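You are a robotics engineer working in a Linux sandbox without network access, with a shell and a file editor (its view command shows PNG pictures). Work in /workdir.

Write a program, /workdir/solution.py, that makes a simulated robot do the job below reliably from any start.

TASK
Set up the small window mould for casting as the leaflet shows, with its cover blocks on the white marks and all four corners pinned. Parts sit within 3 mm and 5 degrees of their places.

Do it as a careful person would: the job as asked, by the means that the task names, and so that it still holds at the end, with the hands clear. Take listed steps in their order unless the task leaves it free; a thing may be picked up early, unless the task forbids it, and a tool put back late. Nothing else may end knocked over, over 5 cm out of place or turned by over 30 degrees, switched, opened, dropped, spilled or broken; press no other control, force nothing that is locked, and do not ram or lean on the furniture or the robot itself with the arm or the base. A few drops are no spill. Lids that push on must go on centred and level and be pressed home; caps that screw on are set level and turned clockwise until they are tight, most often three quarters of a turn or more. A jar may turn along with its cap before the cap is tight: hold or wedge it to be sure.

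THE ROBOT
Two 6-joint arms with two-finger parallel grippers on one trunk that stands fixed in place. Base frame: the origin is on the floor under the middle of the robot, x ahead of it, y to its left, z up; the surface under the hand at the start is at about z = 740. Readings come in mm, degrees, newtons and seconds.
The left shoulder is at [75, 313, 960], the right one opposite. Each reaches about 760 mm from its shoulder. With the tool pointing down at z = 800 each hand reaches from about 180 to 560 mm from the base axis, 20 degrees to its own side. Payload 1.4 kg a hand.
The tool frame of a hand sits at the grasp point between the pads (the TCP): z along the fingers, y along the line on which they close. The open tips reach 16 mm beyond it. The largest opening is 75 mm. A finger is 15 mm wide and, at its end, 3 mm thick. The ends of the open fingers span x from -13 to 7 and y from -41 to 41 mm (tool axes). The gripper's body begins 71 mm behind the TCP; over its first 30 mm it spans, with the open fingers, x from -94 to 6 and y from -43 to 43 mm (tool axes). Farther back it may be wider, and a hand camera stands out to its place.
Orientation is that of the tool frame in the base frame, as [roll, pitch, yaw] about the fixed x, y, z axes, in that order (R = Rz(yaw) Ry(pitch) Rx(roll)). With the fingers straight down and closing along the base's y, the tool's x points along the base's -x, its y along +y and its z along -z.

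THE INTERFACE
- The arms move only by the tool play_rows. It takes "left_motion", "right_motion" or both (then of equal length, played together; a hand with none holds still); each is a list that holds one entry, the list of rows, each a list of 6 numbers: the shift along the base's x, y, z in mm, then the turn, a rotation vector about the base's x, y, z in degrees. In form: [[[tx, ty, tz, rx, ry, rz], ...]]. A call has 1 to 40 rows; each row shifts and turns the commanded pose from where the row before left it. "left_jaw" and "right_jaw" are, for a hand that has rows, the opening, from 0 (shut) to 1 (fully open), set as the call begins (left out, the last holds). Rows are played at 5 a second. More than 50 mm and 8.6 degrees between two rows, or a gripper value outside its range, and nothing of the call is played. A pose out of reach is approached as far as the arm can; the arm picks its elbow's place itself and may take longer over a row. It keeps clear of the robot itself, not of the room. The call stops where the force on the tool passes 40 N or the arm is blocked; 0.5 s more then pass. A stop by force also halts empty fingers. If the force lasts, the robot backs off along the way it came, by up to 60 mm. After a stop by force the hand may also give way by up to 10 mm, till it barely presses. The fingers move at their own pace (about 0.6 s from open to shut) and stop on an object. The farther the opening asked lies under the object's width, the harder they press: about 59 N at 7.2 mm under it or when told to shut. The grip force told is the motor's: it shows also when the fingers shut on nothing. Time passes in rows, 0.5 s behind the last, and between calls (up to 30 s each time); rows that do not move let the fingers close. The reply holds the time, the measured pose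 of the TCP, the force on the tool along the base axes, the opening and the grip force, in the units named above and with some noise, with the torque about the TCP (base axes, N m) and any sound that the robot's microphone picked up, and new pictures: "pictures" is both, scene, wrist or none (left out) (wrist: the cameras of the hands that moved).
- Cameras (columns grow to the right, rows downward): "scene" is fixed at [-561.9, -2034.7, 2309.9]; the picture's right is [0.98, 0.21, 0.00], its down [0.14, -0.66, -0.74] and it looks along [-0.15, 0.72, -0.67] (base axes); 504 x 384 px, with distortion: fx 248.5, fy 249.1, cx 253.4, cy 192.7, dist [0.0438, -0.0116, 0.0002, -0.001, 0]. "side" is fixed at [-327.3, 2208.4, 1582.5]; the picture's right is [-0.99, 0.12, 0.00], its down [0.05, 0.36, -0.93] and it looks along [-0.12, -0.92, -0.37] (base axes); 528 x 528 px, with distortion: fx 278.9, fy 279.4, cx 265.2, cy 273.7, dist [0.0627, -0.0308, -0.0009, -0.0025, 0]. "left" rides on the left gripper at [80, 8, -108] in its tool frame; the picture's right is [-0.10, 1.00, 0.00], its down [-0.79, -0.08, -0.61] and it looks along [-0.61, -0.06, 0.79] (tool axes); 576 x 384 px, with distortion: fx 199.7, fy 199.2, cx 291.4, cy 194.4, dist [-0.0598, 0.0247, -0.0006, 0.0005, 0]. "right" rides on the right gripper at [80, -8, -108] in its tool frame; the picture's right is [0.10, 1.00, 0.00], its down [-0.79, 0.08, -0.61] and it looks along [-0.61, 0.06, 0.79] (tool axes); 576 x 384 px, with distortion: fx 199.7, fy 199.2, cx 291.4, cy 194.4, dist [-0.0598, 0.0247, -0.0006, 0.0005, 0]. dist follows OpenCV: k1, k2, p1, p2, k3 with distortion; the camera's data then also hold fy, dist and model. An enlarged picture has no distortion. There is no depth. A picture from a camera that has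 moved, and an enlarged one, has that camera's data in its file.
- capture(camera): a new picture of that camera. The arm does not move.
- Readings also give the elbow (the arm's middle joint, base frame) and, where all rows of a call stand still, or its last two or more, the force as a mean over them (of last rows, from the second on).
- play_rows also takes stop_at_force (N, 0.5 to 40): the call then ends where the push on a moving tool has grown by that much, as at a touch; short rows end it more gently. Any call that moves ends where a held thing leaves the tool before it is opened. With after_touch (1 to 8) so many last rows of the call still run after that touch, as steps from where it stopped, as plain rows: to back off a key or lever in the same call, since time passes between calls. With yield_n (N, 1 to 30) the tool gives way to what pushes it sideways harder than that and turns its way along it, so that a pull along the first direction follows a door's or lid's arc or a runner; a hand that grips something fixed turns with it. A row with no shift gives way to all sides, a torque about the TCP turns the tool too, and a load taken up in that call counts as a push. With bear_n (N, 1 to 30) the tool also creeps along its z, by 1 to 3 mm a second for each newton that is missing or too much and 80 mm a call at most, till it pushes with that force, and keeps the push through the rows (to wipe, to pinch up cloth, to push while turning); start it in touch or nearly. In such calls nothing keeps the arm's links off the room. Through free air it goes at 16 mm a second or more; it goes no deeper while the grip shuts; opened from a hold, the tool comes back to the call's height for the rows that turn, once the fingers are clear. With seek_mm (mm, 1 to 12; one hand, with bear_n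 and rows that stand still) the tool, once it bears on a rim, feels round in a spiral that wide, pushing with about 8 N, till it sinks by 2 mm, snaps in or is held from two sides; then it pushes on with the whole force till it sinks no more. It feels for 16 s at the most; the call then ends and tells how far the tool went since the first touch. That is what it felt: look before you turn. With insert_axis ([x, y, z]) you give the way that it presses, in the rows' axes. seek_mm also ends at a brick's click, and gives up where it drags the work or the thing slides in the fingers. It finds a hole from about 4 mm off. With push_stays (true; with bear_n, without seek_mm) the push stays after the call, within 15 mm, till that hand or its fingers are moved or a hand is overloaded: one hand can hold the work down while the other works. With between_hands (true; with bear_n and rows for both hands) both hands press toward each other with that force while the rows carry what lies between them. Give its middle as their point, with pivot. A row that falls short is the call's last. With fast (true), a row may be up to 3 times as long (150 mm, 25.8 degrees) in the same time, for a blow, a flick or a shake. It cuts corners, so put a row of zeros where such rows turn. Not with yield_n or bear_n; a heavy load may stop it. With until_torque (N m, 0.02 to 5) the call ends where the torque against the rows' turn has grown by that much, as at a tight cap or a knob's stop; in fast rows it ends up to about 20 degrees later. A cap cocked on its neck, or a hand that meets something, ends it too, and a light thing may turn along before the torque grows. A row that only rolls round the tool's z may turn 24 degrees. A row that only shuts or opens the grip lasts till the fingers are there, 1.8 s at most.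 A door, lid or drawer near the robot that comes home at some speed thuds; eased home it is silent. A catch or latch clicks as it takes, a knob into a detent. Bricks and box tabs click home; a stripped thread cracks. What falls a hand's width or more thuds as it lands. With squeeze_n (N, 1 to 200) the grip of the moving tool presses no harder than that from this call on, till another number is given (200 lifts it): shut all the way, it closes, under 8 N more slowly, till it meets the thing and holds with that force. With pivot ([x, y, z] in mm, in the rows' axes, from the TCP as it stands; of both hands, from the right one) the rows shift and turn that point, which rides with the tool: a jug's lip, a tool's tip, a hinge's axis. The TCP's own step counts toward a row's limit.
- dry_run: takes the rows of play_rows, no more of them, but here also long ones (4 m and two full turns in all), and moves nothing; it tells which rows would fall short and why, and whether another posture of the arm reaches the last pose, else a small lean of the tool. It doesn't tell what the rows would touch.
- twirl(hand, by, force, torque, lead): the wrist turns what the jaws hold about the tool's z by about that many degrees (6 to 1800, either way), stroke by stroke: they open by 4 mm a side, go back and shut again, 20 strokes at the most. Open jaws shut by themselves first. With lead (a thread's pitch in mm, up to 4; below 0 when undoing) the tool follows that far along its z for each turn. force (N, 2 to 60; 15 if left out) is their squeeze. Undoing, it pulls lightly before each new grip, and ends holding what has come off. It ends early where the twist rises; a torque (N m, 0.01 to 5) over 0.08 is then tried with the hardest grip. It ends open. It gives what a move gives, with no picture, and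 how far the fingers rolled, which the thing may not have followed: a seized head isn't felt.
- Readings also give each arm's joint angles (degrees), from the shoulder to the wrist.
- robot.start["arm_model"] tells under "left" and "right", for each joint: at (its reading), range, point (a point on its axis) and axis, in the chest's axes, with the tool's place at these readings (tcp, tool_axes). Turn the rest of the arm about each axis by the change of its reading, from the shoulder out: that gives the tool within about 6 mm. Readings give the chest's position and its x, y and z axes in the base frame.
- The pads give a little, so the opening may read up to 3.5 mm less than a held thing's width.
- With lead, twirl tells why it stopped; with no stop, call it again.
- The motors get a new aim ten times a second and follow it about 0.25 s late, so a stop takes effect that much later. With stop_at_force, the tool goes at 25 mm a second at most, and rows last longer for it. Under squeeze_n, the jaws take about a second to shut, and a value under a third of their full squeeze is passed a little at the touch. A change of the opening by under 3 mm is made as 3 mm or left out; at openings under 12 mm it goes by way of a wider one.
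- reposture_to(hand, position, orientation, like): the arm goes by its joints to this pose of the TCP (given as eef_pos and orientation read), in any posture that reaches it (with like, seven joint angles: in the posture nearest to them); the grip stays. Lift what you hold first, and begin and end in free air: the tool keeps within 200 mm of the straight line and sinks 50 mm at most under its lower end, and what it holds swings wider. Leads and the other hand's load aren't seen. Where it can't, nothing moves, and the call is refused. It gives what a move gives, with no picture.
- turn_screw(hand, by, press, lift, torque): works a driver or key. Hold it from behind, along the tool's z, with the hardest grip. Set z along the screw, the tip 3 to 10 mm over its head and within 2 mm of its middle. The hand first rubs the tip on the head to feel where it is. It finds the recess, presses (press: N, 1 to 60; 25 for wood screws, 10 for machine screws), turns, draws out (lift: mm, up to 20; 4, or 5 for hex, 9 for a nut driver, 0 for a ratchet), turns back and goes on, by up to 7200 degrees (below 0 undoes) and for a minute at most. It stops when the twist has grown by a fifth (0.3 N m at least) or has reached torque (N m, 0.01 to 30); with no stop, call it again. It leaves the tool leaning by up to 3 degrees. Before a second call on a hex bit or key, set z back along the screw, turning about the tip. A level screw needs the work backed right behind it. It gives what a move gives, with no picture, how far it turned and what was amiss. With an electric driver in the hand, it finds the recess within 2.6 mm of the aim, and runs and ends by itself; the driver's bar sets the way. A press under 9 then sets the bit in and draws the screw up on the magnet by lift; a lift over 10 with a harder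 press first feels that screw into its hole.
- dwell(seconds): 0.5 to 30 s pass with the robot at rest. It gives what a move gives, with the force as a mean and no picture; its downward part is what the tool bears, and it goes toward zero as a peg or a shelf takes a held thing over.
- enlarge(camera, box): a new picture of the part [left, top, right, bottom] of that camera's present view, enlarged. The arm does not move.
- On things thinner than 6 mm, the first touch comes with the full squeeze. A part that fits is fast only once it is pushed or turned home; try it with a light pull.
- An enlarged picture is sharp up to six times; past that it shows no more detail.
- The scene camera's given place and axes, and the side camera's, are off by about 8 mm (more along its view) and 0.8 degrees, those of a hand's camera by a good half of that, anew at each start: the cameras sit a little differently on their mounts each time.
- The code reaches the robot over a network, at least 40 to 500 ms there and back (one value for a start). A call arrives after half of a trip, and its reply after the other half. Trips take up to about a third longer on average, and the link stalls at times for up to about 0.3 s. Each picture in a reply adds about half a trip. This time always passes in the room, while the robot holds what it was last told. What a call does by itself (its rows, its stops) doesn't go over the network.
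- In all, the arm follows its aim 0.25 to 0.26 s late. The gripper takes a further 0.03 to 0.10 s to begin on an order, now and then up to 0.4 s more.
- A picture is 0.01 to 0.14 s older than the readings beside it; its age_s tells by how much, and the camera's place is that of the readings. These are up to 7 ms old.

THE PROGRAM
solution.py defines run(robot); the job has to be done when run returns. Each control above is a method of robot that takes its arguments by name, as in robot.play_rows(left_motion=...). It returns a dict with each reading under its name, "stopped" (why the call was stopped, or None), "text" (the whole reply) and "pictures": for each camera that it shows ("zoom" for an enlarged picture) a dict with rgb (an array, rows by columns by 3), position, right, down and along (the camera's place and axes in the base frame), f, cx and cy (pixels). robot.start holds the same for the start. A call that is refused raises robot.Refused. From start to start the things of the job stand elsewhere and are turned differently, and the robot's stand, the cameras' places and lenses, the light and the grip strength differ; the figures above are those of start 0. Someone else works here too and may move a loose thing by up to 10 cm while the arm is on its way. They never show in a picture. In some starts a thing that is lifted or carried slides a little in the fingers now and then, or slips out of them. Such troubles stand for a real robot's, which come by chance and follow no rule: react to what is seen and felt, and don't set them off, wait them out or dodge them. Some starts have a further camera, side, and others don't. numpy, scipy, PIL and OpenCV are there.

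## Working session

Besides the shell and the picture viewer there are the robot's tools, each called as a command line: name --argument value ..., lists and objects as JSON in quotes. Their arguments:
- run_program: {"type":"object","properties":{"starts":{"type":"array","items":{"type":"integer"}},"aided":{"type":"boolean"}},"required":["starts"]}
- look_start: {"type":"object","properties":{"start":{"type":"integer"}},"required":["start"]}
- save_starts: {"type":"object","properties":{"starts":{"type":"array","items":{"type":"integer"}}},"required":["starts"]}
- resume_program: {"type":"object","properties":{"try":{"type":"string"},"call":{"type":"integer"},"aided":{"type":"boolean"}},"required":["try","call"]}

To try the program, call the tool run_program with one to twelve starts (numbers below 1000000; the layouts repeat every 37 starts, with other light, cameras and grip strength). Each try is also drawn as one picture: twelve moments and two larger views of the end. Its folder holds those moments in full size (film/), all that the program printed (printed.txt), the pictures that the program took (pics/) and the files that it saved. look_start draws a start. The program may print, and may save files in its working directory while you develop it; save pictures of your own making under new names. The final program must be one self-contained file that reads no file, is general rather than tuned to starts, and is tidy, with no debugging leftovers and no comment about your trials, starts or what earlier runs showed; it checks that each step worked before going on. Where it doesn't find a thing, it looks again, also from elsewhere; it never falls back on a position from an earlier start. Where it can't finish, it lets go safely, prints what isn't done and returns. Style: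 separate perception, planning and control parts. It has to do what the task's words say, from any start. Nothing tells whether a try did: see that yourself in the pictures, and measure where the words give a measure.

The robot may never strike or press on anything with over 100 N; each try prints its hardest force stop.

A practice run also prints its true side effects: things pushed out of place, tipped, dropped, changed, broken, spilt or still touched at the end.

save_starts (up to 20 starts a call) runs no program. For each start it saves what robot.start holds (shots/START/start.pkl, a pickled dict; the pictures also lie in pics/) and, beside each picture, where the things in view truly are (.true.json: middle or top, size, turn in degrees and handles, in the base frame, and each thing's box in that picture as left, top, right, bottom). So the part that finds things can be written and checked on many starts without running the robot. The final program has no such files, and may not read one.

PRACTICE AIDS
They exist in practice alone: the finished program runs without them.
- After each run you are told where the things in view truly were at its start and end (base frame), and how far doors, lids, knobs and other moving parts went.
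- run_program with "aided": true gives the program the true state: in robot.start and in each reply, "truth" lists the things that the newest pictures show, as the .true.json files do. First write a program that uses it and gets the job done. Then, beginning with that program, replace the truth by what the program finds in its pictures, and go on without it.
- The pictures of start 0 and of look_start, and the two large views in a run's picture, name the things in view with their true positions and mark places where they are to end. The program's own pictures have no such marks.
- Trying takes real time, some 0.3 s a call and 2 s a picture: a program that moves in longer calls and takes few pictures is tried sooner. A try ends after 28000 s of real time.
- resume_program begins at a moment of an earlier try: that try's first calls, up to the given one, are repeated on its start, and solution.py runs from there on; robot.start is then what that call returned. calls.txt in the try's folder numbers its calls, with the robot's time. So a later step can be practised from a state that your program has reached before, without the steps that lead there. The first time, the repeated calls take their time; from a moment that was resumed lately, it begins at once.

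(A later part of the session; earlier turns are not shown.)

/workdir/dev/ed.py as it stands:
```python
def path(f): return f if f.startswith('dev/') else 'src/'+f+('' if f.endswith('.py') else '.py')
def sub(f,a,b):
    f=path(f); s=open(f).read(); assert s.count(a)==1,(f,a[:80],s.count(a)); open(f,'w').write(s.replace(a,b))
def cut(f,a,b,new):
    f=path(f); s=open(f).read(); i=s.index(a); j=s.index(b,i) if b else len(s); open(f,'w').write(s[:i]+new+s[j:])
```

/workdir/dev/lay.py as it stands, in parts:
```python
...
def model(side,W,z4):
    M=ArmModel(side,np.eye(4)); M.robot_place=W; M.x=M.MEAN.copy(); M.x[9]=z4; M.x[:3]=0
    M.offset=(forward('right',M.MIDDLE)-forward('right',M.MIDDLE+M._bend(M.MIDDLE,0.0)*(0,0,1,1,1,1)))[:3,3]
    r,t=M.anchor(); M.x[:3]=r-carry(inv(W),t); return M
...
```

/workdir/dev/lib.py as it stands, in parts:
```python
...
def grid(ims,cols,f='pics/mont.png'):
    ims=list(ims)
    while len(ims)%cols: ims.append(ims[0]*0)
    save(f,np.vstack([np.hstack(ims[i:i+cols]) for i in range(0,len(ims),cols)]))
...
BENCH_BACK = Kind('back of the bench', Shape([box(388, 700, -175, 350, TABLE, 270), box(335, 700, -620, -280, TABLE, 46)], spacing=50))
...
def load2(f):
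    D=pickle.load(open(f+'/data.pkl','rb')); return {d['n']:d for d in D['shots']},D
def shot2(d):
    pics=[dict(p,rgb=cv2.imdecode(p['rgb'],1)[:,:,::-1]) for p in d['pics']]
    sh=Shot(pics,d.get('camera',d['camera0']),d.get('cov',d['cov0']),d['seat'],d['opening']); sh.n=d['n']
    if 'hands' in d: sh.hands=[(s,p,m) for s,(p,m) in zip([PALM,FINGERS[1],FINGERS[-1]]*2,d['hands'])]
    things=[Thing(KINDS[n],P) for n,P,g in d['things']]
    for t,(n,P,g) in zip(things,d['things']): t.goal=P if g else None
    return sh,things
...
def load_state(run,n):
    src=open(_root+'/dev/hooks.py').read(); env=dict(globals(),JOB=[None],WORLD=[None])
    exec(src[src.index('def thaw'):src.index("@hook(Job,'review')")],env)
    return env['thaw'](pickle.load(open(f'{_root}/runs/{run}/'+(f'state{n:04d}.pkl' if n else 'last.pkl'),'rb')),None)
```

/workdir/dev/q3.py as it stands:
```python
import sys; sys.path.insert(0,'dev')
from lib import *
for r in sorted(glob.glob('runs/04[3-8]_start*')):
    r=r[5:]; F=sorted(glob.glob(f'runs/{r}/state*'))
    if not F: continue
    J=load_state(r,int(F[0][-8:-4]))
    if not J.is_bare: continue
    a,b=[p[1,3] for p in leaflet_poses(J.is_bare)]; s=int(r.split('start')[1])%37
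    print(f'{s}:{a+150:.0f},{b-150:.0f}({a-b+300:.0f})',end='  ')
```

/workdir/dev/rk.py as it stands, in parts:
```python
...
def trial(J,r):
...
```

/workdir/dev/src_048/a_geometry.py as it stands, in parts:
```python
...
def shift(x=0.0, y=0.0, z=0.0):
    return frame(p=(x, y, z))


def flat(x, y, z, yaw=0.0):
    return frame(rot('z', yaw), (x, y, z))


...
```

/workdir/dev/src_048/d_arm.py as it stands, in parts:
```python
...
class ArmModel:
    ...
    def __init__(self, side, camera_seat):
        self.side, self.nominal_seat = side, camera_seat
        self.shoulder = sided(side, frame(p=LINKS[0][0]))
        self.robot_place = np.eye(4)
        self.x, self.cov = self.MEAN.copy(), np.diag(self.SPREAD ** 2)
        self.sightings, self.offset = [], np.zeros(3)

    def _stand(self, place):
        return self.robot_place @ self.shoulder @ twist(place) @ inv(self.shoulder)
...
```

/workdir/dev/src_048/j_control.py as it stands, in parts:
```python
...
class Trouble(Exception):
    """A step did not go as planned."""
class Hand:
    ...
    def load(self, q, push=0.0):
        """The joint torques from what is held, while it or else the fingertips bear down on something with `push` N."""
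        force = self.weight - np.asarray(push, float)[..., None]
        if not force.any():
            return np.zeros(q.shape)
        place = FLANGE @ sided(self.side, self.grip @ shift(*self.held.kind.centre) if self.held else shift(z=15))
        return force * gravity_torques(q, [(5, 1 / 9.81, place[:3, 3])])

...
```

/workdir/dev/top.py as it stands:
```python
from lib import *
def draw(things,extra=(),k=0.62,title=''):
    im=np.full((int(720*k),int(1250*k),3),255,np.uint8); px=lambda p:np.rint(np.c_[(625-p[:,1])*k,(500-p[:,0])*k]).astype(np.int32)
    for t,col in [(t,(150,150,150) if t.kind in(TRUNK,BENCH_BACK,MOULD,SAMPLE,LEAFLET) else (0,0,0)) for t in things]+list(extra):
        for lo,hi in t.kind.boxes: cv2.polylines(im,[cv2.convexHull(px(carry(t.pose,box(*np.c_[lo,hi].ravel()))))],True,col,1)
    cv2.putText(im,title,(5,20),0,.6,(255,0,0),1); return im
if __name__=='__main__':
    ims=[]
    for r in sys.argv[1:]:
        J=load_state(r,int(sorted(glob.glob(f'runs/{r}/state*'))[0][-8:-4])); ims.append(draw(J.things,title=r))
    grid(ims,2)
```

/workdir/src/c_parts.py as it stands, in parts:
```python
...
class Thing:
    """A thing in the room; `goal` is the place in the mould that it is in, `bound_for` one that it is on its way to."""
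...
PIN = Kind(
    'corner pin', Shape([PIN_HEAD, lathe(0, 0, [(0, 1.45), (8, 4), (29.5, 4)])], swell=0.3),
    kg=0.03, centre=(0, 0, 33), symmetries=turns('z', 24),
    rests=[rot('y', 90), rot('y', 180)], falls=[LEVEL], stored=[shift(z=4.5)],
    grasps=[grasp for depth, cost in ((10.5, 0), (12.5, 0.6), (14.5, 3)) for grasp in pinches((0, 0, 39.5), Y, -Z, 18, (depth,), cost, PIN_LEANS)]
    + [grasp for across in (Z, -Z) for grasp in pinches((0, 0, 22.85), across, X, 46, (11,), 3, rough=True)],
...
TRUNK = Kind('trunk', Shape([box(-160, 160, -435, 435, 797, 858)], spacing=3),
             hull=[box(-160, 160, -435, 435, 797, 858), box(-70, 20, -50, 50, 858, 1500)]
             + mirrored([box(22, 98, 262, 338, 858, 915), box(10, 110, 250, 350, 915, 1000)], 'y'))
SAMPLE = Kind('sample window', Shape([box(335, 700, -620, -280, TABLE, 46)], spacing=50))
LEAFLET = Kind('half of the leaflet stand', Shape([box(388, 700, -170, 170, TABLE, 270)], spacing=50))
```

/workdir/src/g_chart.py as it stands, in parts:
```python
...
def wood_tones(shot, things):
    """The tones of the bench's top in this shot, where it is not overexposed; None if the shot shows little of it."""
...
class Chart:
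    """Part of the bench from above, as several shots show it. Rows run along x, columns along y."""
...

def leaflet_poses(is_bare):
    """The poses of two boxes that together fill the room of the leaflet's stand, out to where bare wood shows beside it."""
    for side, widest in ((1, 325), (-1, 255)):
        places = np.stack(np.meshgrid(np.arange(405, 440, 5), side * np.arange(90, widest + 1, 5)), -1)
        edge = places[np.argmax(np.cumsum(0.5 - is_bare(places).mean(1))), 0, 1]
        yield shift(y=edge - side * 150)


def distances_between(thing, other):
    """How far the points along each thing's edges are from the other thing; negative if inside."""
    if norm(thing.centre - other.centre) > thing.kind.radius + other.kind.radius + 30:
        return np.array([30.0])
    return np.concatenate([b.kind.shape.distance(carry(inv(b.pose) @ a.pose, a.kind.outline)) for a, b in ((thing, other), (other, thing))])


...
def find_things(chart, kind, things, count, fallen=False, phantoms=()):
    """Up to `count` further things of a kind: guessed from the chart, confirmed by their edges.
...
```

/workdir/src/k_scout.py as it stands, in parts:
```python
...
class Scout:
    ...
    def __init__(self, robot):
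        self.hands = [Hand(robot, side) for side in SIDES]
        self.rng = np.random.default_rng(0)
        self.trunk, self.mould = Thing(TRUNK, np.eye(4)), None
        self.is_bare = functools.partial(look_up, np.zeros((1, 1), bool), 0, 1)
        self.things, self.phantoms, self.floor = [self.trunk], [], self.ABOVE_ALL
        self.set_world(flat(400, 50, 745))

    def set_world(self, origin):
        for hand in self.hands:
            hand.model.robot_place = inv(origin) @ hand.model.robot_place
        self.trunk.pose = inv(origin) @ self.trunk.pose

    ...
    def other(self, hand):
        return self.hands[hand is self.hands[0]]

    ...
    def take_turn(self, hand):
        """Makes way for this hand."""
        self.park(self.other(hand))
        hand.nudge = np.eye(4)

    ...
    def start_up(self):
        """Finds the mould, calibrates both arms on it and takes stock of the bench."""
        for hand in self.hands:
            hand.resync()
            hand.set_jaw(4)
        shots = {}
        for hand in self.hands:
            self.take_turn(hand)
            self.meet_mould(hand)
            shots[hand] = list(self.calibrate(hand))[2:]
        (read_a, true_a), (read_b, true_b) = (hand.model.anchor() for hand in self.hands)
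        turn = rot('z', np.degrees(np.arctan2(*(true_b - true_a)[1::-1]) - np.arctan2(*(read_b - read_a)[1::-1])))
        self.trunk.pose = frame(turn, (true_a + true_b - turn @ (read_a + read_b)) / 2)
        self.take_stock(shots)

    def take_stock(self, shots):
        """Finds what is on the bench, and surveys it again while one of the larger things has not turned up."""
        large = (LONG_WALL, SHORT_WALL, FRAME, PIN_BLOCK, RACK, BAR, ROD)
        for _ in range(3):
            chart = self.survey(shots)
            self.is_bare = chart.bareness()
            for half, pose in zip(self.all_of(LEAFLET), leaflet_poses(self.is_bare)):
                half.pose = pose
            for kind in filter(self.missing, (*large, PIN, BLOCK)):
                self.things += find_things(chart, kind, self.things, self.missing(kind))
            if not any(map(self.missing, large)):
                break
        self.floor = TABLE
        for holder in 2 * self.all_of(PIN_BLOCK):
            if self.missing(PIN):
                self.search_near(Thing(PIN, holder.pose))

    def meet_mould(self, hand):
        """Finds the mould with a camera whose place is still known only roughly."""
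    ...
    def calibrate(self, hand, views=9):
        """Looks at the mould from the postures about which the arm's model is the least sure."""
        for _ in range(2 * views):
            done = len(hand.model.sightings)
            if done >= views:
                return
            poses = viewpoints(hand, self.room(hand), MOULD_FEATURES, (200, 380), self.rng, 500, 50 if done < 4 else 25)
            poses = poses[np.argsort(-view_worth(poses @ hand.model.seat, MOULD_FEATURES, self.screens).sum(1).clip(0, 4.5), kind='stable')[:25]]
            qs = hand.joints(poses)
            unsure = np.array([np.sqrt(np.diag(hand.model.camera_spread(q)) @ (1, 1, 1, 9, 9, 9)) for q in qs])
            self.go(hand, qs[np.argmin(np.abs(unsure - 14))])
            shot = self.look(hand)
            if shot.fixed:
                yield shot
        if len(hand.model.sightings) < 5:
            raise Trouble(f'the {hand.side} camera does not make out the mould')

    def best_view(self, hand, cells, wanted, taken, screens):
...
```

```bash
cd /workdir && export OMP_NUM_THREADS=1; cat > dev/ee.py <<'E'
from ed import *
cut('g_chart',"def leaflet_poses(is_bare):","def distances_between(thing, other):",'''def leaflet_poses(is_bare, width=420, widest=(330, -260)):
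    """The poses of two boxes that together fill the room of the leaflet's stand, which lies between bare wood.

    Its pale foot may pass for wood, so each of its sides is also reckoned from the other one.
    """
    edges = []
    for end in widest:
        places = np.stack(np.meshgrid(np.arange(405, 440, 5), np.linspace(np.sign(end) * 90, end, 49)), -1)
        edges.append(places[np.argmax(np.cumsum(0.5 - is_bare(places).mean(1))), 0, 1])
    left, right = np.clip([max(edges[0], edges[1] + width), min(edges[1], edges[0] - width)], *widest[::-1])
    return shift(y=left - 150), shift(y=right + 150)


''')
E
python dev/ee.py; python dev/q3.py; cat dev/sr.py; cat dev/p1.py | head -30
```

```text
1:238,-260(498)  11:188,-260(448)  15:305,-160(465)  16:302,-190(492)  19:252,-230(482)  29:190,-260(450)  32:213,-260(473)  5:302,-150(452)  15:330,-160(490)  32:213,-260(473)  1:263,-260(523)  15:330,-160(490)  19:252,-260(512)  20:234,-195(429)  24:330,-170(500)  27:224,-255(479)  32:217,-230(447)  25:210,-245(455)  13:266,-170(436)  14:263,-220(483)  17:316,-135(451)  18:234,-220(454)  21:195,-260(455)  23:309,-155(464)  26:195,-255(450)  28:259,-210(469)  30:220,-260(480)  31:185,-260(445)  # offline search: python dev/sr.py RUN kind x,y n n n
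import sys; sys.path.insert(0,'dev')
from lib import *
def search(run,kind,place,ns,show=True):
    S,D=load2('runs/'+run); shots=[]; wood={}
    for d in D['shots'][:45]:
        if d.get('fixed'):
            sh,th=shot2(d); w=wood_tones(sh,th)
            if w is not None: wood.setdefault(d['side'],[]).append(w)
    for n in ns:
        sh,things=shot2(S[n]); sh.wood=np.median(wood[S[n]['side']],0); shots.append(sh)
    place=np.array(place,float); t0=time.time(); C=Chart(shots,things,place-150-kind.radius,place+150+kind.radius)
    G=sorted(strewn(C,kind,things),key=lambda g:-g[0]); print(run,'guesses',[(round(float(s),2),*t.centre.round().astype(int).tolist()) for s,t in G[:7]])
    print('   found',[(*t.centre.round().astype(int).tolist(),*np.round(t.dev,2).tolist()) for t in find_things(C,kind,things,3,True)],f'{time.time()-t0:.1f}s')
    return [cv2.resize(np.dstack([l*255]*3).astype(np.uint8)[::-1,::-1],(320,320)) for (c,z),l in list(C.layers.items())[:4]]
if __name__=='__main__':
    ims=search('045_start15',BLOCK,(-8,11),(204,206,208,210))+search('045_start15',BLOCK,(-8,11),(219,221,223))+search('045_start32',PIN,(211,265),(77,79,81,83))+search('045_start32',PIN,(211,265),(121,123,125,127))
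    grid(ims,4)
import sys; sys.path.insert(0,'dev')
from lib import *
class FakeHand:
    STIFFNESS=Hand.STIFFNESS; held=None; q=PARKED
    def __init__(s,m): s.model=m; s.side=m.side
def fake(things,hands):
    J=Scout.__new__(Scout); J.phantoms=[]; J.things,J.hands,J.rng,J.floor,J.is_bare=things,hands,np.random.default_rng(0),TABLE,lambda f:np.ones(f.shape[:2]); return J
def simulate(things,hands,steps=None):
    J=fake(things,hands); P=Planner(J); out=[]
    for k in STEPS:
        if str(STEPS.index(k)) not in (steps or os.environ.get('K','0123456')):
            for t,g in zip(J.all_of(k),k.goals): t.pose=g; t.goal=g
            continue
        line=k.name.split()[0][:5]+':'; t0=time.time()
        for _ in range(14):
            loose=[t for t in J.all_of(k) if t.goal is None]
            if not J.open_goals(k) or not loose: break
            m=P.next_move(k)
            if m is None:
                line+=' FAIL['+' '.join('%.0f,%.0f:%.1f'%(*t.centre[:2],Transport(J,t,[],0).awkwardness) for t in loose)+']'
                for t,g in zip(loose,J.open_goals(k)): t.pose=g; t.goal=g
                break
            lean=lambda T:180-lean_of(T@m.grasp.tool)
            line+=f' {m.hand.side[0]}{m.risk:.1f}({lean(m.start):.0f},{lean(m.end):.0f})'+('HANDOVER' if m.onward else '*' if m.grasp.rough else '')+('' if m.thing.kind is k else m.thing.kind.name)+('' if m.goal is not None else '>%.0f,%.0f'%tuple(m.end[:2,3]))
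            m=m.onward or m
            m.thing.pose=m.end; m.thing.goal=m.goal
        out.append(line+(f' {time.time()-t0:.0f}s' if time.time()-t0>5 else ''))
    return out
def scene(s):
    D=pickle.load(open(RUNS[s]+'/data.pkl','rb'))
```

```bash
cd /workdir && export OMP_NUM_THREADS=1; cat > dev/q3.py <<'E'
import sys; sys.path.insert(0,'dev')
from lib import *
import rk
run='048_start63'
S,D=load2('runs/'+run); shots=[]; wood={}
J=load_state(run,112)
J.things=[t for t in J.things if t.kind is not BENCH_BACK]+[Thing(SAMPLE,np.eye(4))]+[Thing(LEAFLET,p) for p in leaflet_poses(J.is_bare)]
for d in D['shots']:
    if d['n']<80 and 'camera' in d:
        sh,th=shot2(d); sh.side=d['side']; w=wood_tones(sh,th); shots.append(sh)
        if w is not None: wood.setdefault(d['side'],[]).append(w)
for sh in shots: sh.wood=np.median(wood[sh.side],0)
print(len(shots)); C=Chart(shots[2:],J.things)
F=find_things(C,PIN,J.things,3); print([(t.centre,t.dev) for t in F])
J.things+=F[:1]
os.environ['K']='P'; grid([rk.trial(J,run)],1)
E
python dev/q3.py
```

```text
33
[(array([437.85, 275.03,   3.85]), (np.float64(0.7037037037037037), np.float32(0.7897036)))]
048_start63 c=[19, -14]
   rod right to [  0. -22.] r13 16s
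   corner pin [438. 275.] a9.0 left r10 len136 lean45 tilt13 x0 -> [328. 228.] a2.4 17s
```

```bash
cd /workdir && sed -n 120,218p src/d_arm.py; grep -v "^    " runs/048_start59/log.txt | head -20 | cut -c1-200
```

```text
        """The span, the room u that it has to grow, and the number K for which the arm falls short by K / u."""
        span, bearing = span_of(q), np.radians(q[..., 0])
        level = self.offset[0] * np.cos(bearing) + self.offset[1] * np.sin(bearing)
        along = (span.real * self.offset[2] + span.imag * level) / np.abs(span)
        return span, UPPER_ARM + FOREARM + self.DAMPING - np.abs(span), np.maximum(along * (along + 2 * self.DAMPING), 0) / 4

    def _true_joints(self, q, load):
        q = q + self._bend(q, load)
        span, room, K = self._stretch(q)
        return with_span(q, span * (1 - K / room / np.abs(span)))

    def _bent_joints(self, T):
        """The readings for tool pose T, with the joints' own errors still in them."""
        q = backward(self.side, inv(self.stand) @ T)
        span, room, K = self._stretch(q)
        with np.errstate(invalid='ignore'):
            return with_span(q, span * (1 + (room - np.sqrt(room ** 2 - 4 * K)) / 2 / np.abs(span)))

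    @property
    def stand(self):
        """The robot's base frame in the mould's frame."""
        return self._stand(self.x[:6])

    @property
    def shoulder_place(self):
        return carry(self.stand, self.shoulder[:3, 3])

    @property
    def seat(self):
        """The camera's pose in the tool's frame."""
        return self.nominal_seat @ twist(self.x[24:])

    def anchor(self):
        """A point in the middle of the workspace, where the readings err the least: as read, and in the world."""
        return forward(self.side, self.MIDDLE)[:3, 3], self.tool(self.MIDDLE)[:3, 3]

    def tool(self, q, load=0.0):
        return self.stand @ forward(self.side, self._true_joints(q, load))

    def camera(self, q, load=0.0):
        return self.tool(q, load) @ self.seat

    def joints(self, T, load=0.0):
        """The joint readings at which the tool truly has pose T."""
        bent = self._bent_joints(T)
        return bent - self._bend(bent - self._bend(bent, load), load)

    def rough_joints(self, T):
        return self._bent_joints(T) - self.x[6:12]

    def slack(self, q):
        """How many degrees the joints are from a limit, or the elbow from where stretching it gains no more reach."""
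        straightest = CRANK + 7.1 * np.sqrt(np.maximum(np.sqrt(self._stretch(q)[2]) - self.DAMPING, 0))
        return np.fmin(slack(q), q[..., 2] - straightest)

    def _slopes(self, q, load):
        """How the camera moves, as a twist in its own frame, with each of the unknowns."""
        steps, stand, seat = 0.01 * np.eye(6), self.stand, self.seat
        bent = (q + self._bend(q, load))[..., None, :]
        arm = forward(self.side, bent)
        moves = inv(stand @ arm @ seat) @ np.concatenate([
            np.array([self._stand(self.x[:6] + d) for d in steps]) @ arm @ seat,
            stand @ forward(self.side, bent + steps) @ seat,
            stand @ arm @ np.array([self.nominal_seat @ twist(self.x[24:] + d) for d in steps])], -3)
        J = untwist(moves.reshape(-1, 4, 4)).reshape(q.shape[:-1] + (18, 6)).swapaxes(-1, -2) / 0.01
        by_joints = J[..., None, 6:12] * self._strains(q, load)[..., None, :, :]
        return np.concatenate([J[..., :6], by_joints.reshape(q.shape[:-1] + (6, 18)), J[..., 12:]], -1)

    def _play(self, q, slopes):
        """The covariance of what the model leaves unexplained."""
        J, outward = slopes[:, 6:12] * self.PLAY, unit(slopes[:, 7:10] @ (1, -2, 1))
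        _, room, K = self._stretch(q)
        J = np.c_[J, outward * (5 + 0.15 * K) / room]
        return J @ J.T + np.diag([0.2, 0.2, 0.2, 0.04, 0.04, 0.04]) ** 2

    def camera_spread(self, q):
        """Covariance of the camera's pose, as a twist in its own frame."""
        J = self._slopes(q, 0.0)
        return J @ self.cov @ J.T + self._play(q, J)

    def learn(self, q, load, camera, cov):
        """Takes in a camera pose that was measured against the mould."""
        root = inv(np.linalg.cholesky(cov + self._play(q, self._slopes(q, load))))
        self.sightings.append((q, load + np.zeros(6), camera, root))
        self.refit()

    def refit(self):
        qs, loads, cameras, roots = (np.array(column) for column in zip(*self.sightings))
        for _ in range(4 if len(qs) < 6 else 2):
            miss = (roots @ untwist(inv(self.camera(qs, loads)) @ cameras)[..., None])[..., 0]
            weight = np.ones(len(qs)) if len(qs) < 6 else 1 / np.sqrt(1 + np.minimum((miss ** 2).sum(1), 400) / 20)
            J = (weight[:, None, None] * (roots @ self._slopes(qs, loads))).reshape(-1, len(self.x))
            self.cov = inv(J.T @ J + np.diag(self.SPREAD ** -2))
            pull = (self.MEAN - self.x) / self.SPREAD ** 2
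            self.x = self.x + self.cov @ (J.T @ (weight[:, None] * miss).ravel() + pull)
            erring = self.MIDDLE + self._bend(self.MIDDLE, 0.0) * (0, 0, 1, 1, 1, 1)
            self.offset = (forward('right', self.MIDDLE) - forward('right', erring))[:3, 3]


Not done: nothing is set up, as the left camera does not make out the mould
calls 46 t 135.3 cpu 11 placed 0
wall {'reposture_to': 1, 'nreposture_to': 2, 'play_rows': 51, 'nplay_rows': 25, 'play_rowsP': 40, 'nplay_rowsP': 19}
```

```bash
cd /workdir && export OMP_NUM_THREADS=1; cat > dev/ee.py <<'E'
from ed import *
sub('d_arm',"""        self.robot_place = np.eye(4)
        self.x, self.cov""","""        self.robot_place = np.eye(4)
        self.forget()

    def forget(self):
        self.x, self.cov""")
sub('k_scout',"""        self.trunk, self.mould = Thing(TRUNK, np.eye(4)), None
        self.is_bare = functools.partial(look_up, np.zeros((1, 1), bool), 0, 1)
        self.things, self.phantoms, self.floor = [self.trunk], [], self.ABOVE_ALL
        self.set_world(flat(400, 50, 745))
""","""        self.trunk, self.phantoms, self.floor = Thing(TRUNK, np.eye(4)), [], self.ABOVE_ALL
        self.is_bare = functools.partial(look_up, np.zeros((1, 1), bool), 0, 1)
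        self.forget_mould()

    def forget_mould(self):
        \"\"\"Until the mould is seen, the world's origin is the middle of the space in front of the robot.\"\"\"
        self.mould, self.things = None, [self.trunk]
        self.set_world(self.trunk.pose @ flat(400, 50, 745))
""")
sub('k_scout',"""        shots = {}
        for hand in self.hands:
            self.take_turn(hand)
            self.meet_mould(hand)
            shots[hand] = list(self.calibrate(hand))[2:]
""","""        shots = {hand: self.get_bearings(hand) for hand in self.hands}
""")
sub('k_scout',"""    def take_stock(self, shots):""","""    def get_bearings(self, hand):
        \"\"\"Calibrates a hand on the mould, anew if the first sighting is not borne out. Returns the later shots.\"\"\"
        self.take_turn(hand)
        for _ in range(3):
            self.meet_mould(hand)
            shots = list(self.calibrate(hand))
            if len(shots) >= 4:
                return shots[2:]
            hand.model.forget()
            if not self.other(hand).model.sightings:
                self.forget_mould()
        raise Trouble(f'the {hand.side} camera does not make out the mould')

    def take_stock(self, shots):""")
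sub('k_scout',"""        for _ in range(2 * views):
            done = len(hand.model.sightings)
            if done >= views:
""","""        for looks in range(2 * views):
            done = len(hand.model.sightings)
            if done >= views or looks > 3 * done:
""")
sub('k_scout',"""                yield shot
        if len(hand.model.sightings) < 5:
            raise Trouble(f'the {hand.side} camera does not make out the mould')
""","""                yield shot
""")
E
python dev/ee.py; for f in runs/04[3-8]_start*/log.txt; do if grep -q "RECOVER.*wall" $f; then echo $f; grep "RECOVER.*wall" $f | head -3; tail -2 $f | head -1; fi; done
```

```text
runs/045_start32/log.txt
RECOVER 906 [(None, False, 43.7), ('short wall', True, 0.0)]
calls 1289 t 4186.2 cpu 825 placed 17
runs/046_start27/log.txt
RECOVER 739 [('long wall', True, 0.0), (None, False, 30.4)]
calls 1813 t 5494.6 cpu 784 placed 19
runs/048_start25/log.txt
RECOVER 678 [('long wall', True, 0.0), (None, False, 30.4)]
calls 979 t 3290.9 cpu 975 placed 12
```

```bash
cd /workdir && grep -v "^    " runs/048_start25/log.txt | awk '/long wall/ && /MOVE/ {p=1} p' | cut -c1-190 | head -90
```

```text
MOVE 640 long wall left risk8.4 [ 11. 342.] lean24 -> [171. -36.] lean24 stage grip[ 8.4  4.2 22.1] askew0
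  picked 648 opening 2.6
  lower 658 True [ 0.8  0.1  0.3 -0.1 -0.2 -0.1]
  CHECK 664 off [ 1.3 -2.4  0.3] [2.7 0.3]
STATE 664 cpu 194
MOVE 668 long wall left risk3.5 [172. -38.] lean6 -> [-118.    0.] lean6 goal grip[-2.8 -4.2 23.9] askew0
  picked 677 opening 3.0
STOP 678 stopped in row 9 (left hand): the held thing left the tool; the commanded pose is now the measured one
the left arm stopped: stopped in row 9 (left hand): the held thing left the tool; the commanded pose is now the measured one
RECOVER 678 [('long wall', True, 0.0), (None, False, 30.4)]
STATE 680 cpu 200
  stock long wall [((153.0), (-45.0), (0.96), (0.56))] FALLEN
  IDENT 696 long wall at [159. -50.   5.] z-axis [-1.   0.  -0.3]
REVIEW 700 cover block True [ 0.9 -0.2  0.1] [0.9 0.5]
REVIEW 704 cover block True [-0.4 -1.  -0. ] [1. 1.]
REVIEW 707 cover block True [ 2.   0.1 -0. ] [2.  0.8]
REVIEW 715 ribbed rod True [ 1.8  0.6 -0. ] [1.1 0.2]
REVIEW 719 ribbed rod True [ 0.2  0.7 -0.6] [0.8 0.3]
REVIEW 723 grille bar True [-0.5 -0.7 -0. ] [0.6 0.1]
REVIEW 731 grille bar True [ 0.6 -0.3  0. ] [0.6 0.1]
REVIEW 735 grille bar True [-1.  -0.1 -0. ] [1.  0.1]
REVIEW 739 grille bar True [ 0.1 -0.7 -0. ] [0.3 0.2]
MOVE 743 long wall left risk9.3 [ 74. 476.] lean6 -> [-178.  454.] lean6 stage grip[ 1.8  4.2 23.9] askew0
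  picked 751 opening 3.0
  lower 759 True [ 0.6 -0.4 -0.4 -0.  -0.  -0.1]
  CHECK 769 off [-0.1 -0.5  0.1] [0.5 0.3]
STATE 769 cpu 332
MOVE 773 long wall left risk3.6 [-178.  454.] lean12 -> [-118.    0.] lean12 goal grip[ 4.1 -4.2 23.5] askew0
  picked 781 opening 3.0
  lower 797 False [ 2.7  2.2 15.2  0.3 -0.2  0.7]
  lower 811 True [ 0.6 -1.1  0.5 -0.3 -0.1 -0.3]
  CHECK 817 off [-0.1 -0.3  0.2] [0.3 0.4]
STATE 817 cpu 350
no long wall can be taken to its place
STATE 817 cpu 362
  stock long wall [((125.0), (-43.0), (0.64), (0.42)), ((129.0), (-19.0), (0.64), (0.4)), ((115.0), (3.0), (0.57), (0.4))] FALLEN
  IDENT 833 long wall at [156. -33.  25.] z-axis [-0.8  0.   0.6]
MOVE 837 long wall left risk6.6 [156. -32.] lean53 -> [118.   0.] lean6 goal grip[ 1.8  4.2 33.9] askew0
a long wall is not where it was
STATE 847 cpu 479
  stock long wall [((146.0), (-95.0), (0.65), (0.31)), ((139.0), (47.0), (0.54), (0.3)), ((151.0), (-250.0), (0.47), (0.29))] FALLEN
  IDENT 863 no long wall at [147. -95.   7.]
  IDENT 867 no long wall at [139.  47.  32.]
  IDENT 872 no long wall at [ 151. -250.    2.]
  stock long wall [((104.0), (-23.0), (0.59), (0.08))] FALLEN
  IDENT 885 no long wall at [104. -23.  39.]
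  stock long wall [((119.0), (-59.0), (0.67), (0.14)), ((146.0), (-129.0), (0.58), (0.27)), ((184.0), (-33.0), (0.71), (-0.02))] FALLEN
  IDENT 927 no long wall at [127. -45.  30.]
  IDENT 932 no long wall at [ 146. -129.    9.]
  IDENT 937 no long wall at [184. -33.  -2.]
STATE 937 cpu 843
  stock long wall [((154.0), (-34.0), (0.82), (0.59))] FALLEN
  IDENT 979 long wall at [158. -23.  11.] z-axis [-1.   0.  -0.2]
STATE 979 cpu 978
EXC RuntimeError('dev limit') ['run:2945', 'run:2821', 'finish:2806', 'work:2776']
calls 979 t 3290.9 cpu 975 placed 12
wall {'reposture_to': 1, 'nreposture_to': 3, 'play_rows': 1122, 'nplay_rows': 602, 'play_rowsP': 260, 'nplay_rowsP': 231, 'enlarge': 79, 'nenlarge': 143}
```

```bash
cd /workdir && export OMP_NUM_THREADS=1; cat dev/v3.py; python - <<'E'
import pickle
D=pickle.load(open('runs/048_start25/data.pkl','rb')); print([(d['n'],d['side'][0]) for d in D['shots'] if 675<d['n']<980])
E
grep -v "^    " runs/045_start32/log.txt | awk '/^MOVE 89/ {p=1} p' | cut -c1-170 | head -60
```

```text
import sys; sys.path.insert(0,'dev')
from lib import *
ims=[]; W=int(os.environ.get('W',432))
for a in sys.argv[1:]:
    if a.startswith('runs/'): S,D=load2(a)
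    else:
        n,_,k=a.partition(':'); L=show_measure(S[int(n)]); L=[L[int(c)] for c in k] if k else L
        ims+=[cv2.resize(i,(W,W*2//3),interpolation=cv2.INTER_AREA) for i in L]
grid(ims,int(os.environ.get('C',3)))
[(682, 'l'), (684, 'l'), (686, 'l'), (688, 'l'), (692, 'l'), (696, 'l'), (700, 'r'), (704, 'l'), (707, 'l'), (711, 'l'), (715, 'l'), (719, 'l'), (723, 'l'), (727, 'l'), (731, 'l'), (735, 'l'), (739, 'l'), (743, 'l'), (747, 'l'), (754, 'l'), (765, 'l'), (769, 'l'), (773, 'l'), (777, 'l'), (786, 'l'), (790, 'r'), (801, 'l'), (805, 'r'), (817, 'l'), (819, 'l'), (821, 'l'), (823, 'l'), (825, 'l'), (829, 'l'), (833, 'l'), (837, 'l'), (841, 'l'), (849, 'l'), (851, 'l'), (853, 'l'), (855, 'l'), (859, 'l'), (863, 'l'), (867, 'l'), (872, 'r'), (874, 'r'), (876, 'r'), (878, 'r'), (880, 'r'), (885, 'l'), (888, 'r'), (890, 'r'), (892, 'r'), (894, 'r'), (896, 'r'), (898, 'r'), (900, 'r'), (902, 'r'), (905, 'l'), (907, 'l'), (909, 'l'), (911, 'l'), (913, 'l'), (915, 'l'), (917, 'l'), (919, 'l'), (923, 'l'), (927, 'l'), (932, 'r'), (937, 'l'), (940, 'r'), (942, 'r'), (944, 'r'), (946, 'r'), (948, 'r'), (950, 'r'), (952, 'r'), (954, 'r'), (957, 'l'), (959, 'l'), (961, 'l'), (963, 'l'), (965, 'l'), (967, 'l'), (969, 'l'), (971, 'l'), (975, 'l'), (979, 'l')]
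MOVE 897 short wall right risk3.2 [-180.   12.] lean0 -> [  -0. -158.] lean0 goal grip[-0.5  5.2 25.5] askew0
  picked 905 opening 25.7
STOP 906 stopped in row 5 (right hand): the held thing left the tool; the commanded pose is now the measured one
the right arm stopped: stopped in row 5 (right hand): the held thing left the tool; the commanded pose is now the measured one
RECOVER 906 [(None, False, 43.7), ('short wall', True, 0.0)]
STATE 908 cpu 494
  stock short wall [((-175.0), (9.0), (0.93), (0.68)), ((13.0), (246.0), (0.63), (0.43)), ((-9.0), (249.0), (0.57), (0.41))] FALLEN
  IDENT 925 short wall at [-165.    9.   24.] z-axis [ 0. -0.  1.] err[ 0.2 -0.3  0.7] yaw0 tilt0
REVIEW 934 ribbed rod True [ 0.2 -0.2  0. ] [0.2 0.2]
REVIEW 938 cover block True [-0.1  0.6  0. ] [0.6 0.3]
REVIEW 942 cover block True [0.4 0.1 0. ] [0.4 0.2]
REVIEW 951 grille bar True [-0.2 -0.7  0. ] [0.4 0.5]
REVIEW 959 grille bar True [-0.5 -0.2 -0.5] [0.6 0.2]
REVIEW 968 grille bar True [-1.   0.9  0.2] [1.1 0.5]
REVIEW 976 grille bar True [ 0.5 -0.1  0.4] [0.6 0.3]
MOVE 985 short wall right risk3.6 [-175.    9.] lean18 -> [  -0. -158.] lean18 goal grip[ 6.8  5.2 24.3] askew0
  picked 994 opening 25.7
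  lower 1009 True [ 0.   0.4  0.5 -0.3 -0.1  0. ]
  CHECK 1015 off [-0.7 -1.3 -0.9] [1.5 0.3]
STATE 1015 cpu 633
MOVE 1020 short wall left risk3.2 [ -6. 227.] lean1 -> [  0. 158.] lean0 goal grip[-0.5 -5.2 25.5] askew0
  picked 1028 opening 25.7
  lower 1043 True [ 0.5 -0.5 -0.1  0.1 -0.1  0.1]
  CHECK 1049 off [-0.2 -2.1 -0.3] [2.1 1. ]
a short wall is off its place
STATE 1049 cpu 642
MOVE 1053 short wall left risk3.6 [ -0. 156.] lean18 -> [  0. 158.] lean18 goal grip[ 6.8 -5.2 24.3] askew0
  picked 1061 opening 25.7
  lower 1076 True [ 0.4  0.2 -1.2 -0.1 -0.1  0.1]
  CHECK 1082 off [-1.6 -1.8 -0.4] [2.4 0.7]
STATE 1082 cpu 652
MOVE 1085 corner pin left risk5.8 [212. 347.] lean38 -> [-128.  164.] lean52 goal grip[-5.6  0.  16. ] askew0
  picked 1095 opening 16.1
  lower 1107 True [ 0.5  0.8  0.2  0.2  0.1 -0.1]
  CHECK 1114 off [-0.5 -1.1  0.2] [1.2 0.3]
STATE 1114 cpu 659
MOVE 1117 corner pin left risk6.8 [199. 171.] lean46 -> [128. 164.] lean44 goal grip[-5.   0.  16.7] askew0
  picked 1130 opening 16.1
  lower 1146 True [ 0.8  0.4 -0.1  0.2 -0.3 -0.1]
  CHECK 1153 off [-1.1 -0.8 -0.9] [1.5 0.3]
STATE 1153 cpu 666
MOVE 1153 corner pin left risk14.2 [260. 199.] lean31 -> [-94. 420.] lean10 stage grip[-6.9  0.  10.9] askew0
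  picked 1167 opening 16.4
STOP 1168 stopped in row 6 (left hand): the held thing left the tool; the commanded pose is now the measured one
the left arm stopped: stopped in row 6 (left hand): the held thing left the tool; the commanded pose is now the measured one
RECOVER 1168 [('corner pin', True, 0.0), (None, False, 43.7)]
STATE 1170 cpu 675
  stock corner pin [((286.0), (200.0), (0.77), (0.82))] FALLEN
  IDENT 1184 corner pin at [286. 200.   4.] z-axis [ 0.1  1.  -0. ] err[-0.4 -0.5 -0.1] yaw25 tilt91
MOVE 1184 corner pin left risk17.5 [286. 200.] lean46 -> [-130.  388.] lean10 stage grip[-6.9  0.  13.6] askew0
a corner pin is not where it was
STATE 1198 cpu 694
  stock corner pin [((365.0), (202.0), (0.77), (0.9)), ((133.0), (137.0), (0.67), (0.55))] FALLEN
  IDENT 1212 corner pin at [363. 205.   4.] z-axis [-0.2  1.  -0. ] err[ 0.  -0.1 -0.1] yaw11 tilt91
  IDENT 1218 no corner pin at [139. 135.  15.]
MOVE 1221 corner pin left risk25.1 [361. 205.] lean58 -> [ -98. -228.] lean17 stage grip[ 3.8 -2.3 19.3] askew1
STOP 1228 stopped in row 19 (left hand): the force on the tool passed its limit at 40 N (the readings are from after the stop); the commanded pose is now the measured one
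the left arm stopped: stopped in row 19 (left hand): the force on the tool passed its limit at 40 N (the readings are from after the stop); the commanded pose is now the 
RECOVER 1228 [(None, True, 33.0), (None, False, 43.7)]
STATE 1230 cpu 734
```

```bash
cd /workdir && export OMP_NUM_THREADS=1; W=576 C=3 python dev/v3.py runs/048_start25 692:0 696:0 700:0 829:0 833:0 841:0 872:0 932:0 979:0
```

```text
(no output)
```

View /workdir/pics/mont.png

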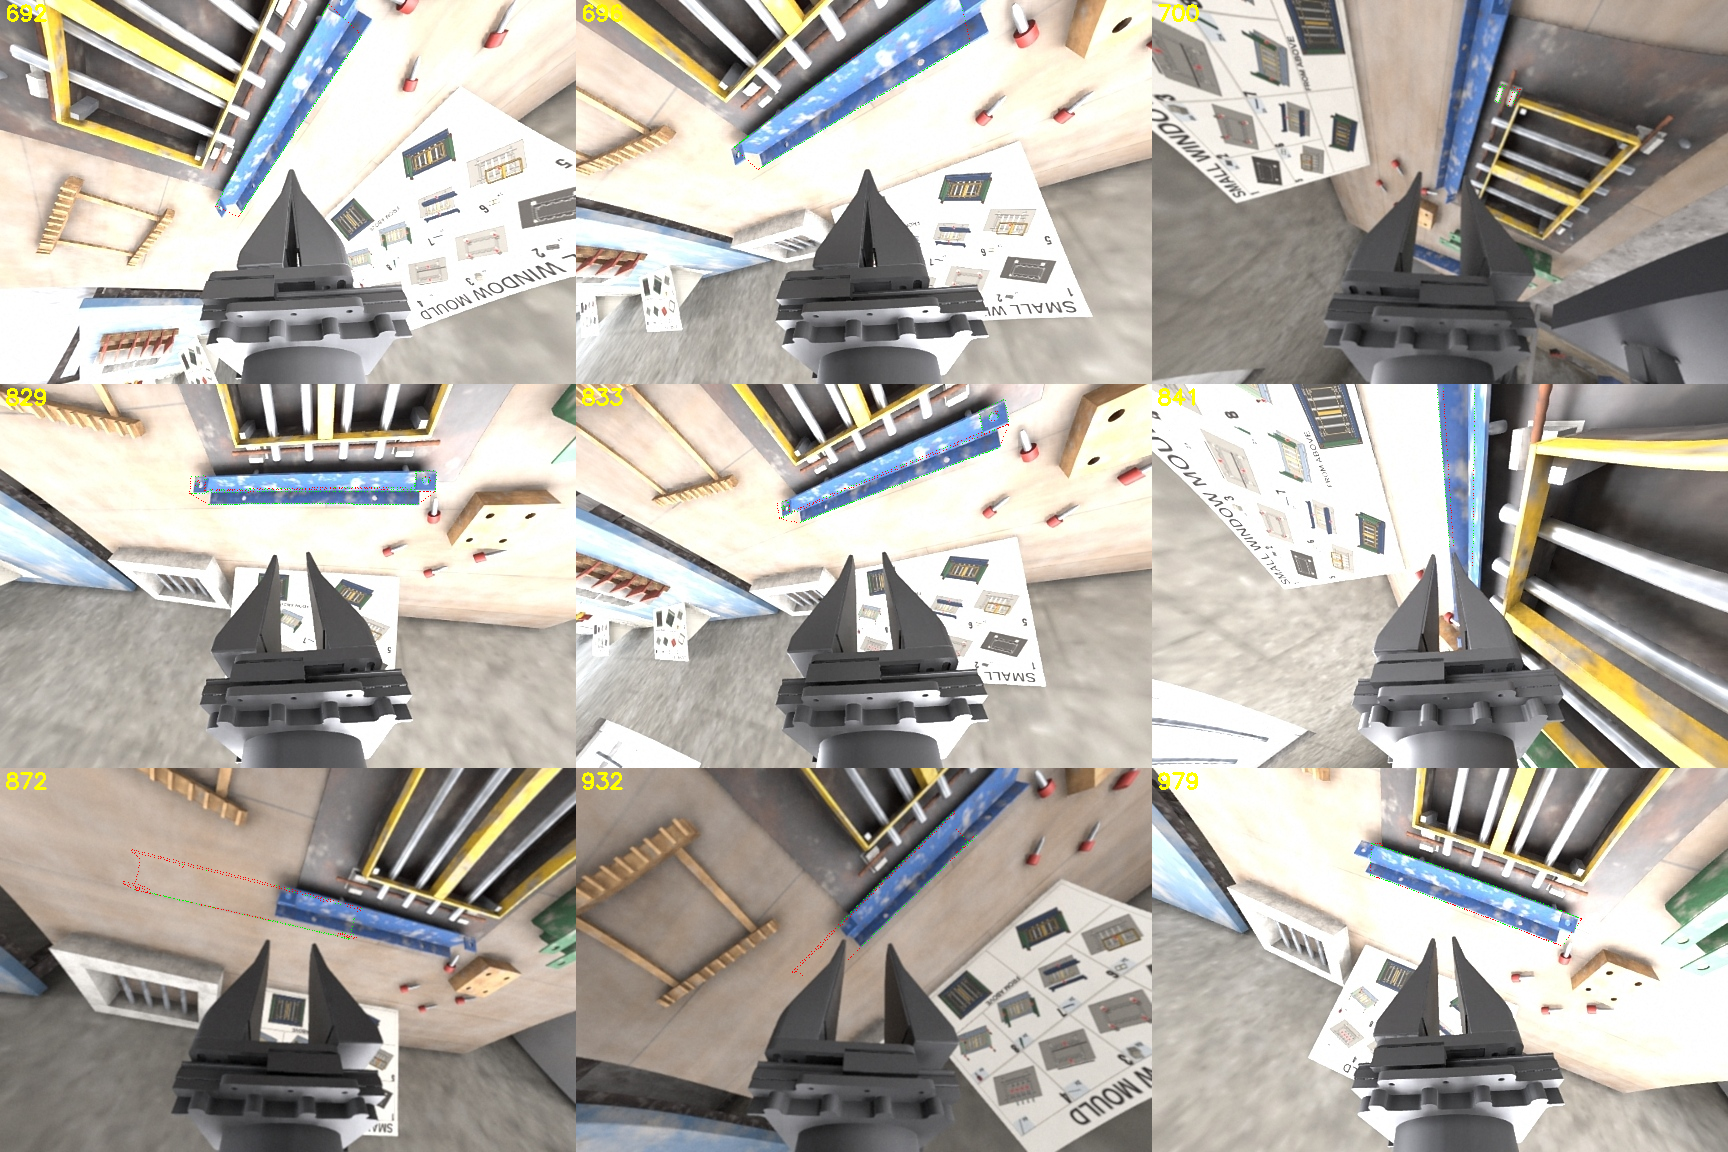

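```bash
cd /workdir && sed -n 60,190p src/e_edges.py
```

```text
    pose(x) is the shape's pose in the camera's frame for the unknowns x, the last of which is its swell;
    blockers are (shape, pose in the camera's frame, margin) of whatever may hide it.
    """

    def __init__(self, view, shape, pose, blockers=(), gap=3.0):
        self.view, self.shape, self.pose, self.gap = view, shape, pose, gap
        middle = carry(pose(np.zeros(7)), shape.middle)
        self.blockers = [(other, inv(place), margin) for other, place, margin in blockers
                         if may_hide(carry(place, other.middle), other.radius, middle, shape.radius + 25)]

    def choose(self, x):
        """Picks the edge points that are in sight, a few pixels apart."""
        shape, view, T = self.shape, self.view, self.pose(x)
        eye = inv(T)[:3, 3]
        to_eye = eye - shape.points
        front1, front2 = (to_eye * shape.face1).sum(1) > 0, (to_eye * shape.face2).sum(1) > 0
        index = np.flatnonzero(shape.drawn | np.where(shape.smooth, front1 != front2, front1 | front2))
        points = carry(T, shape.points[index])
        along = view.project(points + 0.1 * shape.tangents[index] @ T[:3, :3].T) - view.project(points)
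        keep = view.shows(points) & (shape.lot[index] < 10 * norm(along, axis=1) * shape.length[index] / self.gap)
        keep[keep] = ~shape.hides(eye, shape.points[index[keep]])
        for other, back, margin in self.blockers:
            if keep.any():
                keep[keep] = ~other.hides(back[:3, 3], carry(back, points[keep]), margin)
        self.index, self.along = index[keep], unit(along[keep])
        self.normal = self.along[:, ::-1] * (1, -1)
        return len(self.index)

    def slopes(self, x, steps):
        """Puts the chosen points where the unknowns x have them. Returns the pixels that each step moves them across their edges."""
        points, outward = self.shape.points[self.index], self.shape.outward[self.index]
        pixels = self.view.project(np.array([carry(self.pose(y), points + y[-1] * outward) for y in (x, *(x + 0.01 * steps))]))
        self.pixels = pixels[0]
        return ((pixels[1:] - self.pixels) * self.normal).sum(2).T / 0.01

    def scan(self, reach):
        """Sharp edges within reach pixels to either side of each point: strength and exact offset."""
        s = np.arange(-reach - 3, reach + 4, dtype=float)
        line = self.pixels[:, None] + s[None, :, None] * self.normal[:, None]
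        profile = sum(self.view.colours(line + k * self.along[:, None]) for k in (-2, -1, 0, 1, 2)) / 5
        slope = norm(profile[:, 2:] - profile[:, :-2], axis=2) / 2
        left, middle, right = slope[:, 1:-3], slope[:, 2:-2], slope[:, 3:-1]
        sharp = middle - 0.7 * np.minimum(slope[:, :-4], slope[:, 4:]) - 0.8
        inside = ((line[:, 3:-3] > 1) & (line[:, 3:-3] < (self.view.width - 2, self.view.height - 2))).all(2)
        peak = (middle > left) & (middle >= right) & (sharp > 0) & inside
        strength = np.where(peak, sharp ** 2 / (sharp ** 2 + 9), 0)
        exact = s[3:-3] + 0.5 * (left - right) / np.minimum(left - 2 * middle + right, -1e-6)
        return strength, np.where(peak, exact, 1e3)


class Fit:
    """The unknowns that lay the shapes' edges on the pictures' edges, under a Gaussian prior.

    support is the share of the edge points that were found. score tells rival poses apart; in it
    the edges along a slender thing count little, since they fit wherever it lies along them.
    """

    EDGE_NOISE = 0.9
    INDEPENDENT_POINTS = 150

    def __init__(self, sights, cov, search=True):
        self.root = block_diag(np.linalg.cholesky(cov), 1.0)
        self.sights, self.count, self.support, self.score = sights, 0, 0.0, 0.0
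        self.z, self.data = np.zeros(7), np.zeros((7, 7))
        if search and self._linearise():
            self._search()
        if self._linearise():
            self._refine(1.6)
            self._linearise(choose=False)
            self._refine(0.8)
        self.x = (self.root @ self.z)[:6]
        self.cov = (self.root @ inv(self.data + np.eye(7)) @ self.root.T)[:6, :6]
        self.information = inv(self.cov) - inv(cov)

    def _linearise(self, choose=True):
        x = self.root @ self.z
        if choose:
            self.seen = [sight for sight in self.sights if sight.choose(x)]
        if self.seen:
            self.jacobian = np.vstack([sight.slopes(x, self.root.T) for sight in self.seen])
        return bool(self.seen)

    def _scan(self, reach):
        found = [sight.scan(reach) for sight in self.seen]
        return np.vstack([f[0] for f in found]), np.vstack([f[1] for f in found])

    def _search(self):
        """Annealed random search over the prior, on the edge profiles."""
        spread = np.percentile(norm(self.jacobian, axis=1), 85)
        reach = int(np.clip(3 * spread + 2, 4, 40))
        strength = self._scan(reach)[0]
        rng = np.random.default_rng(0)
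        rows = rng.permutation(len(strength))[:300]
        strength, J = strength[rows], self.jacobian[rows].astype(np.float32)
        starts = np.arange(len(J), dtype=np.int32) * (2 * reach + 3)
        metric = J.T @ J / len(J)
        best, radius = np.zeros((1, 7)), 3 * spread + 1
        blur = max(spread / 3, 0.9)
        while True:
            taps = np.arange(-int(3 * blur), int(3 * blur) + 1)
            near = ndimage.grey_dilation(np.log(strength + 1e-3), structure=-0.5 * (taps[None] / blur) ** 2)
            table = np.pad(np.exp(near), ((0, 0), (1, 1))).astype(np.float32)
            scatter = np.linalg.cholesky(inv(np.eye(7) + metric / radius ** 2))
            trials = best[rng.integers(len(best), size=1500)] + rng.normal(size=(1500, 7)) @ scatter.T
            trials = np.vstack([best, trials])
            column = np.clip(trials.astype(np.float32) @ J.T + (reach + 1.5), 0, 2 * reach + 2).astype(np.int32)
            score = table.take(column + starts).mean(1) - 0.002 * (trials ** 2).sum(1)
            best = trials[np.argsort(-score)[:40]]
            if radius < 0.5:
                break
            radius, blur = min(radius / 2, blur), max(blur / 1.7, 0.9)
        self.z = best[0]

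    def _refine(self, width):
        strength, exact = self._scan(4)
        J, rows, moved = self.jacobian, np.arange(len(exact)), np.zeros(7)
        roughness = J[:, -1] ** 2
        for share in (1.5, 1.2, 1, 1, 1, 1):
            miss = exact - (J @ moved)[:, None]
            weight = strength * np.exp(-0.5 * miss ** 2 / ((share * width) ** 2 + roughness[:, None] / 2))
            pick = weight.argmax(1)
            weight, miss = weight[rows, pick], np.clip(miss[rows, pick], -9, 9)
            trust = weight / (self.EDGE_NOISE ** 2 + roughness) / max(weight.sum() / self.INDEPENDENT_POINTS, 1)
            self.data = J.T @ (J * trust[:, None])
            moved = moved + np.linalg.solve(self.data + np.eye(7), J.T @ (trust * miss) - self.z - moved)
        self.z = self.z + moved
        lengthwise = np.concatenate([sight.shape.lengthwise[sight.index] for sight in self.seen])
        self.count, self.support = len(weight), np.mean(weight > 0.3)
        self.score = np.where(lengthwise, 0.1 * np.minimum(weight - 0.3, 0), np.minimum(weight, 0.7) - 0.25).sum()
```

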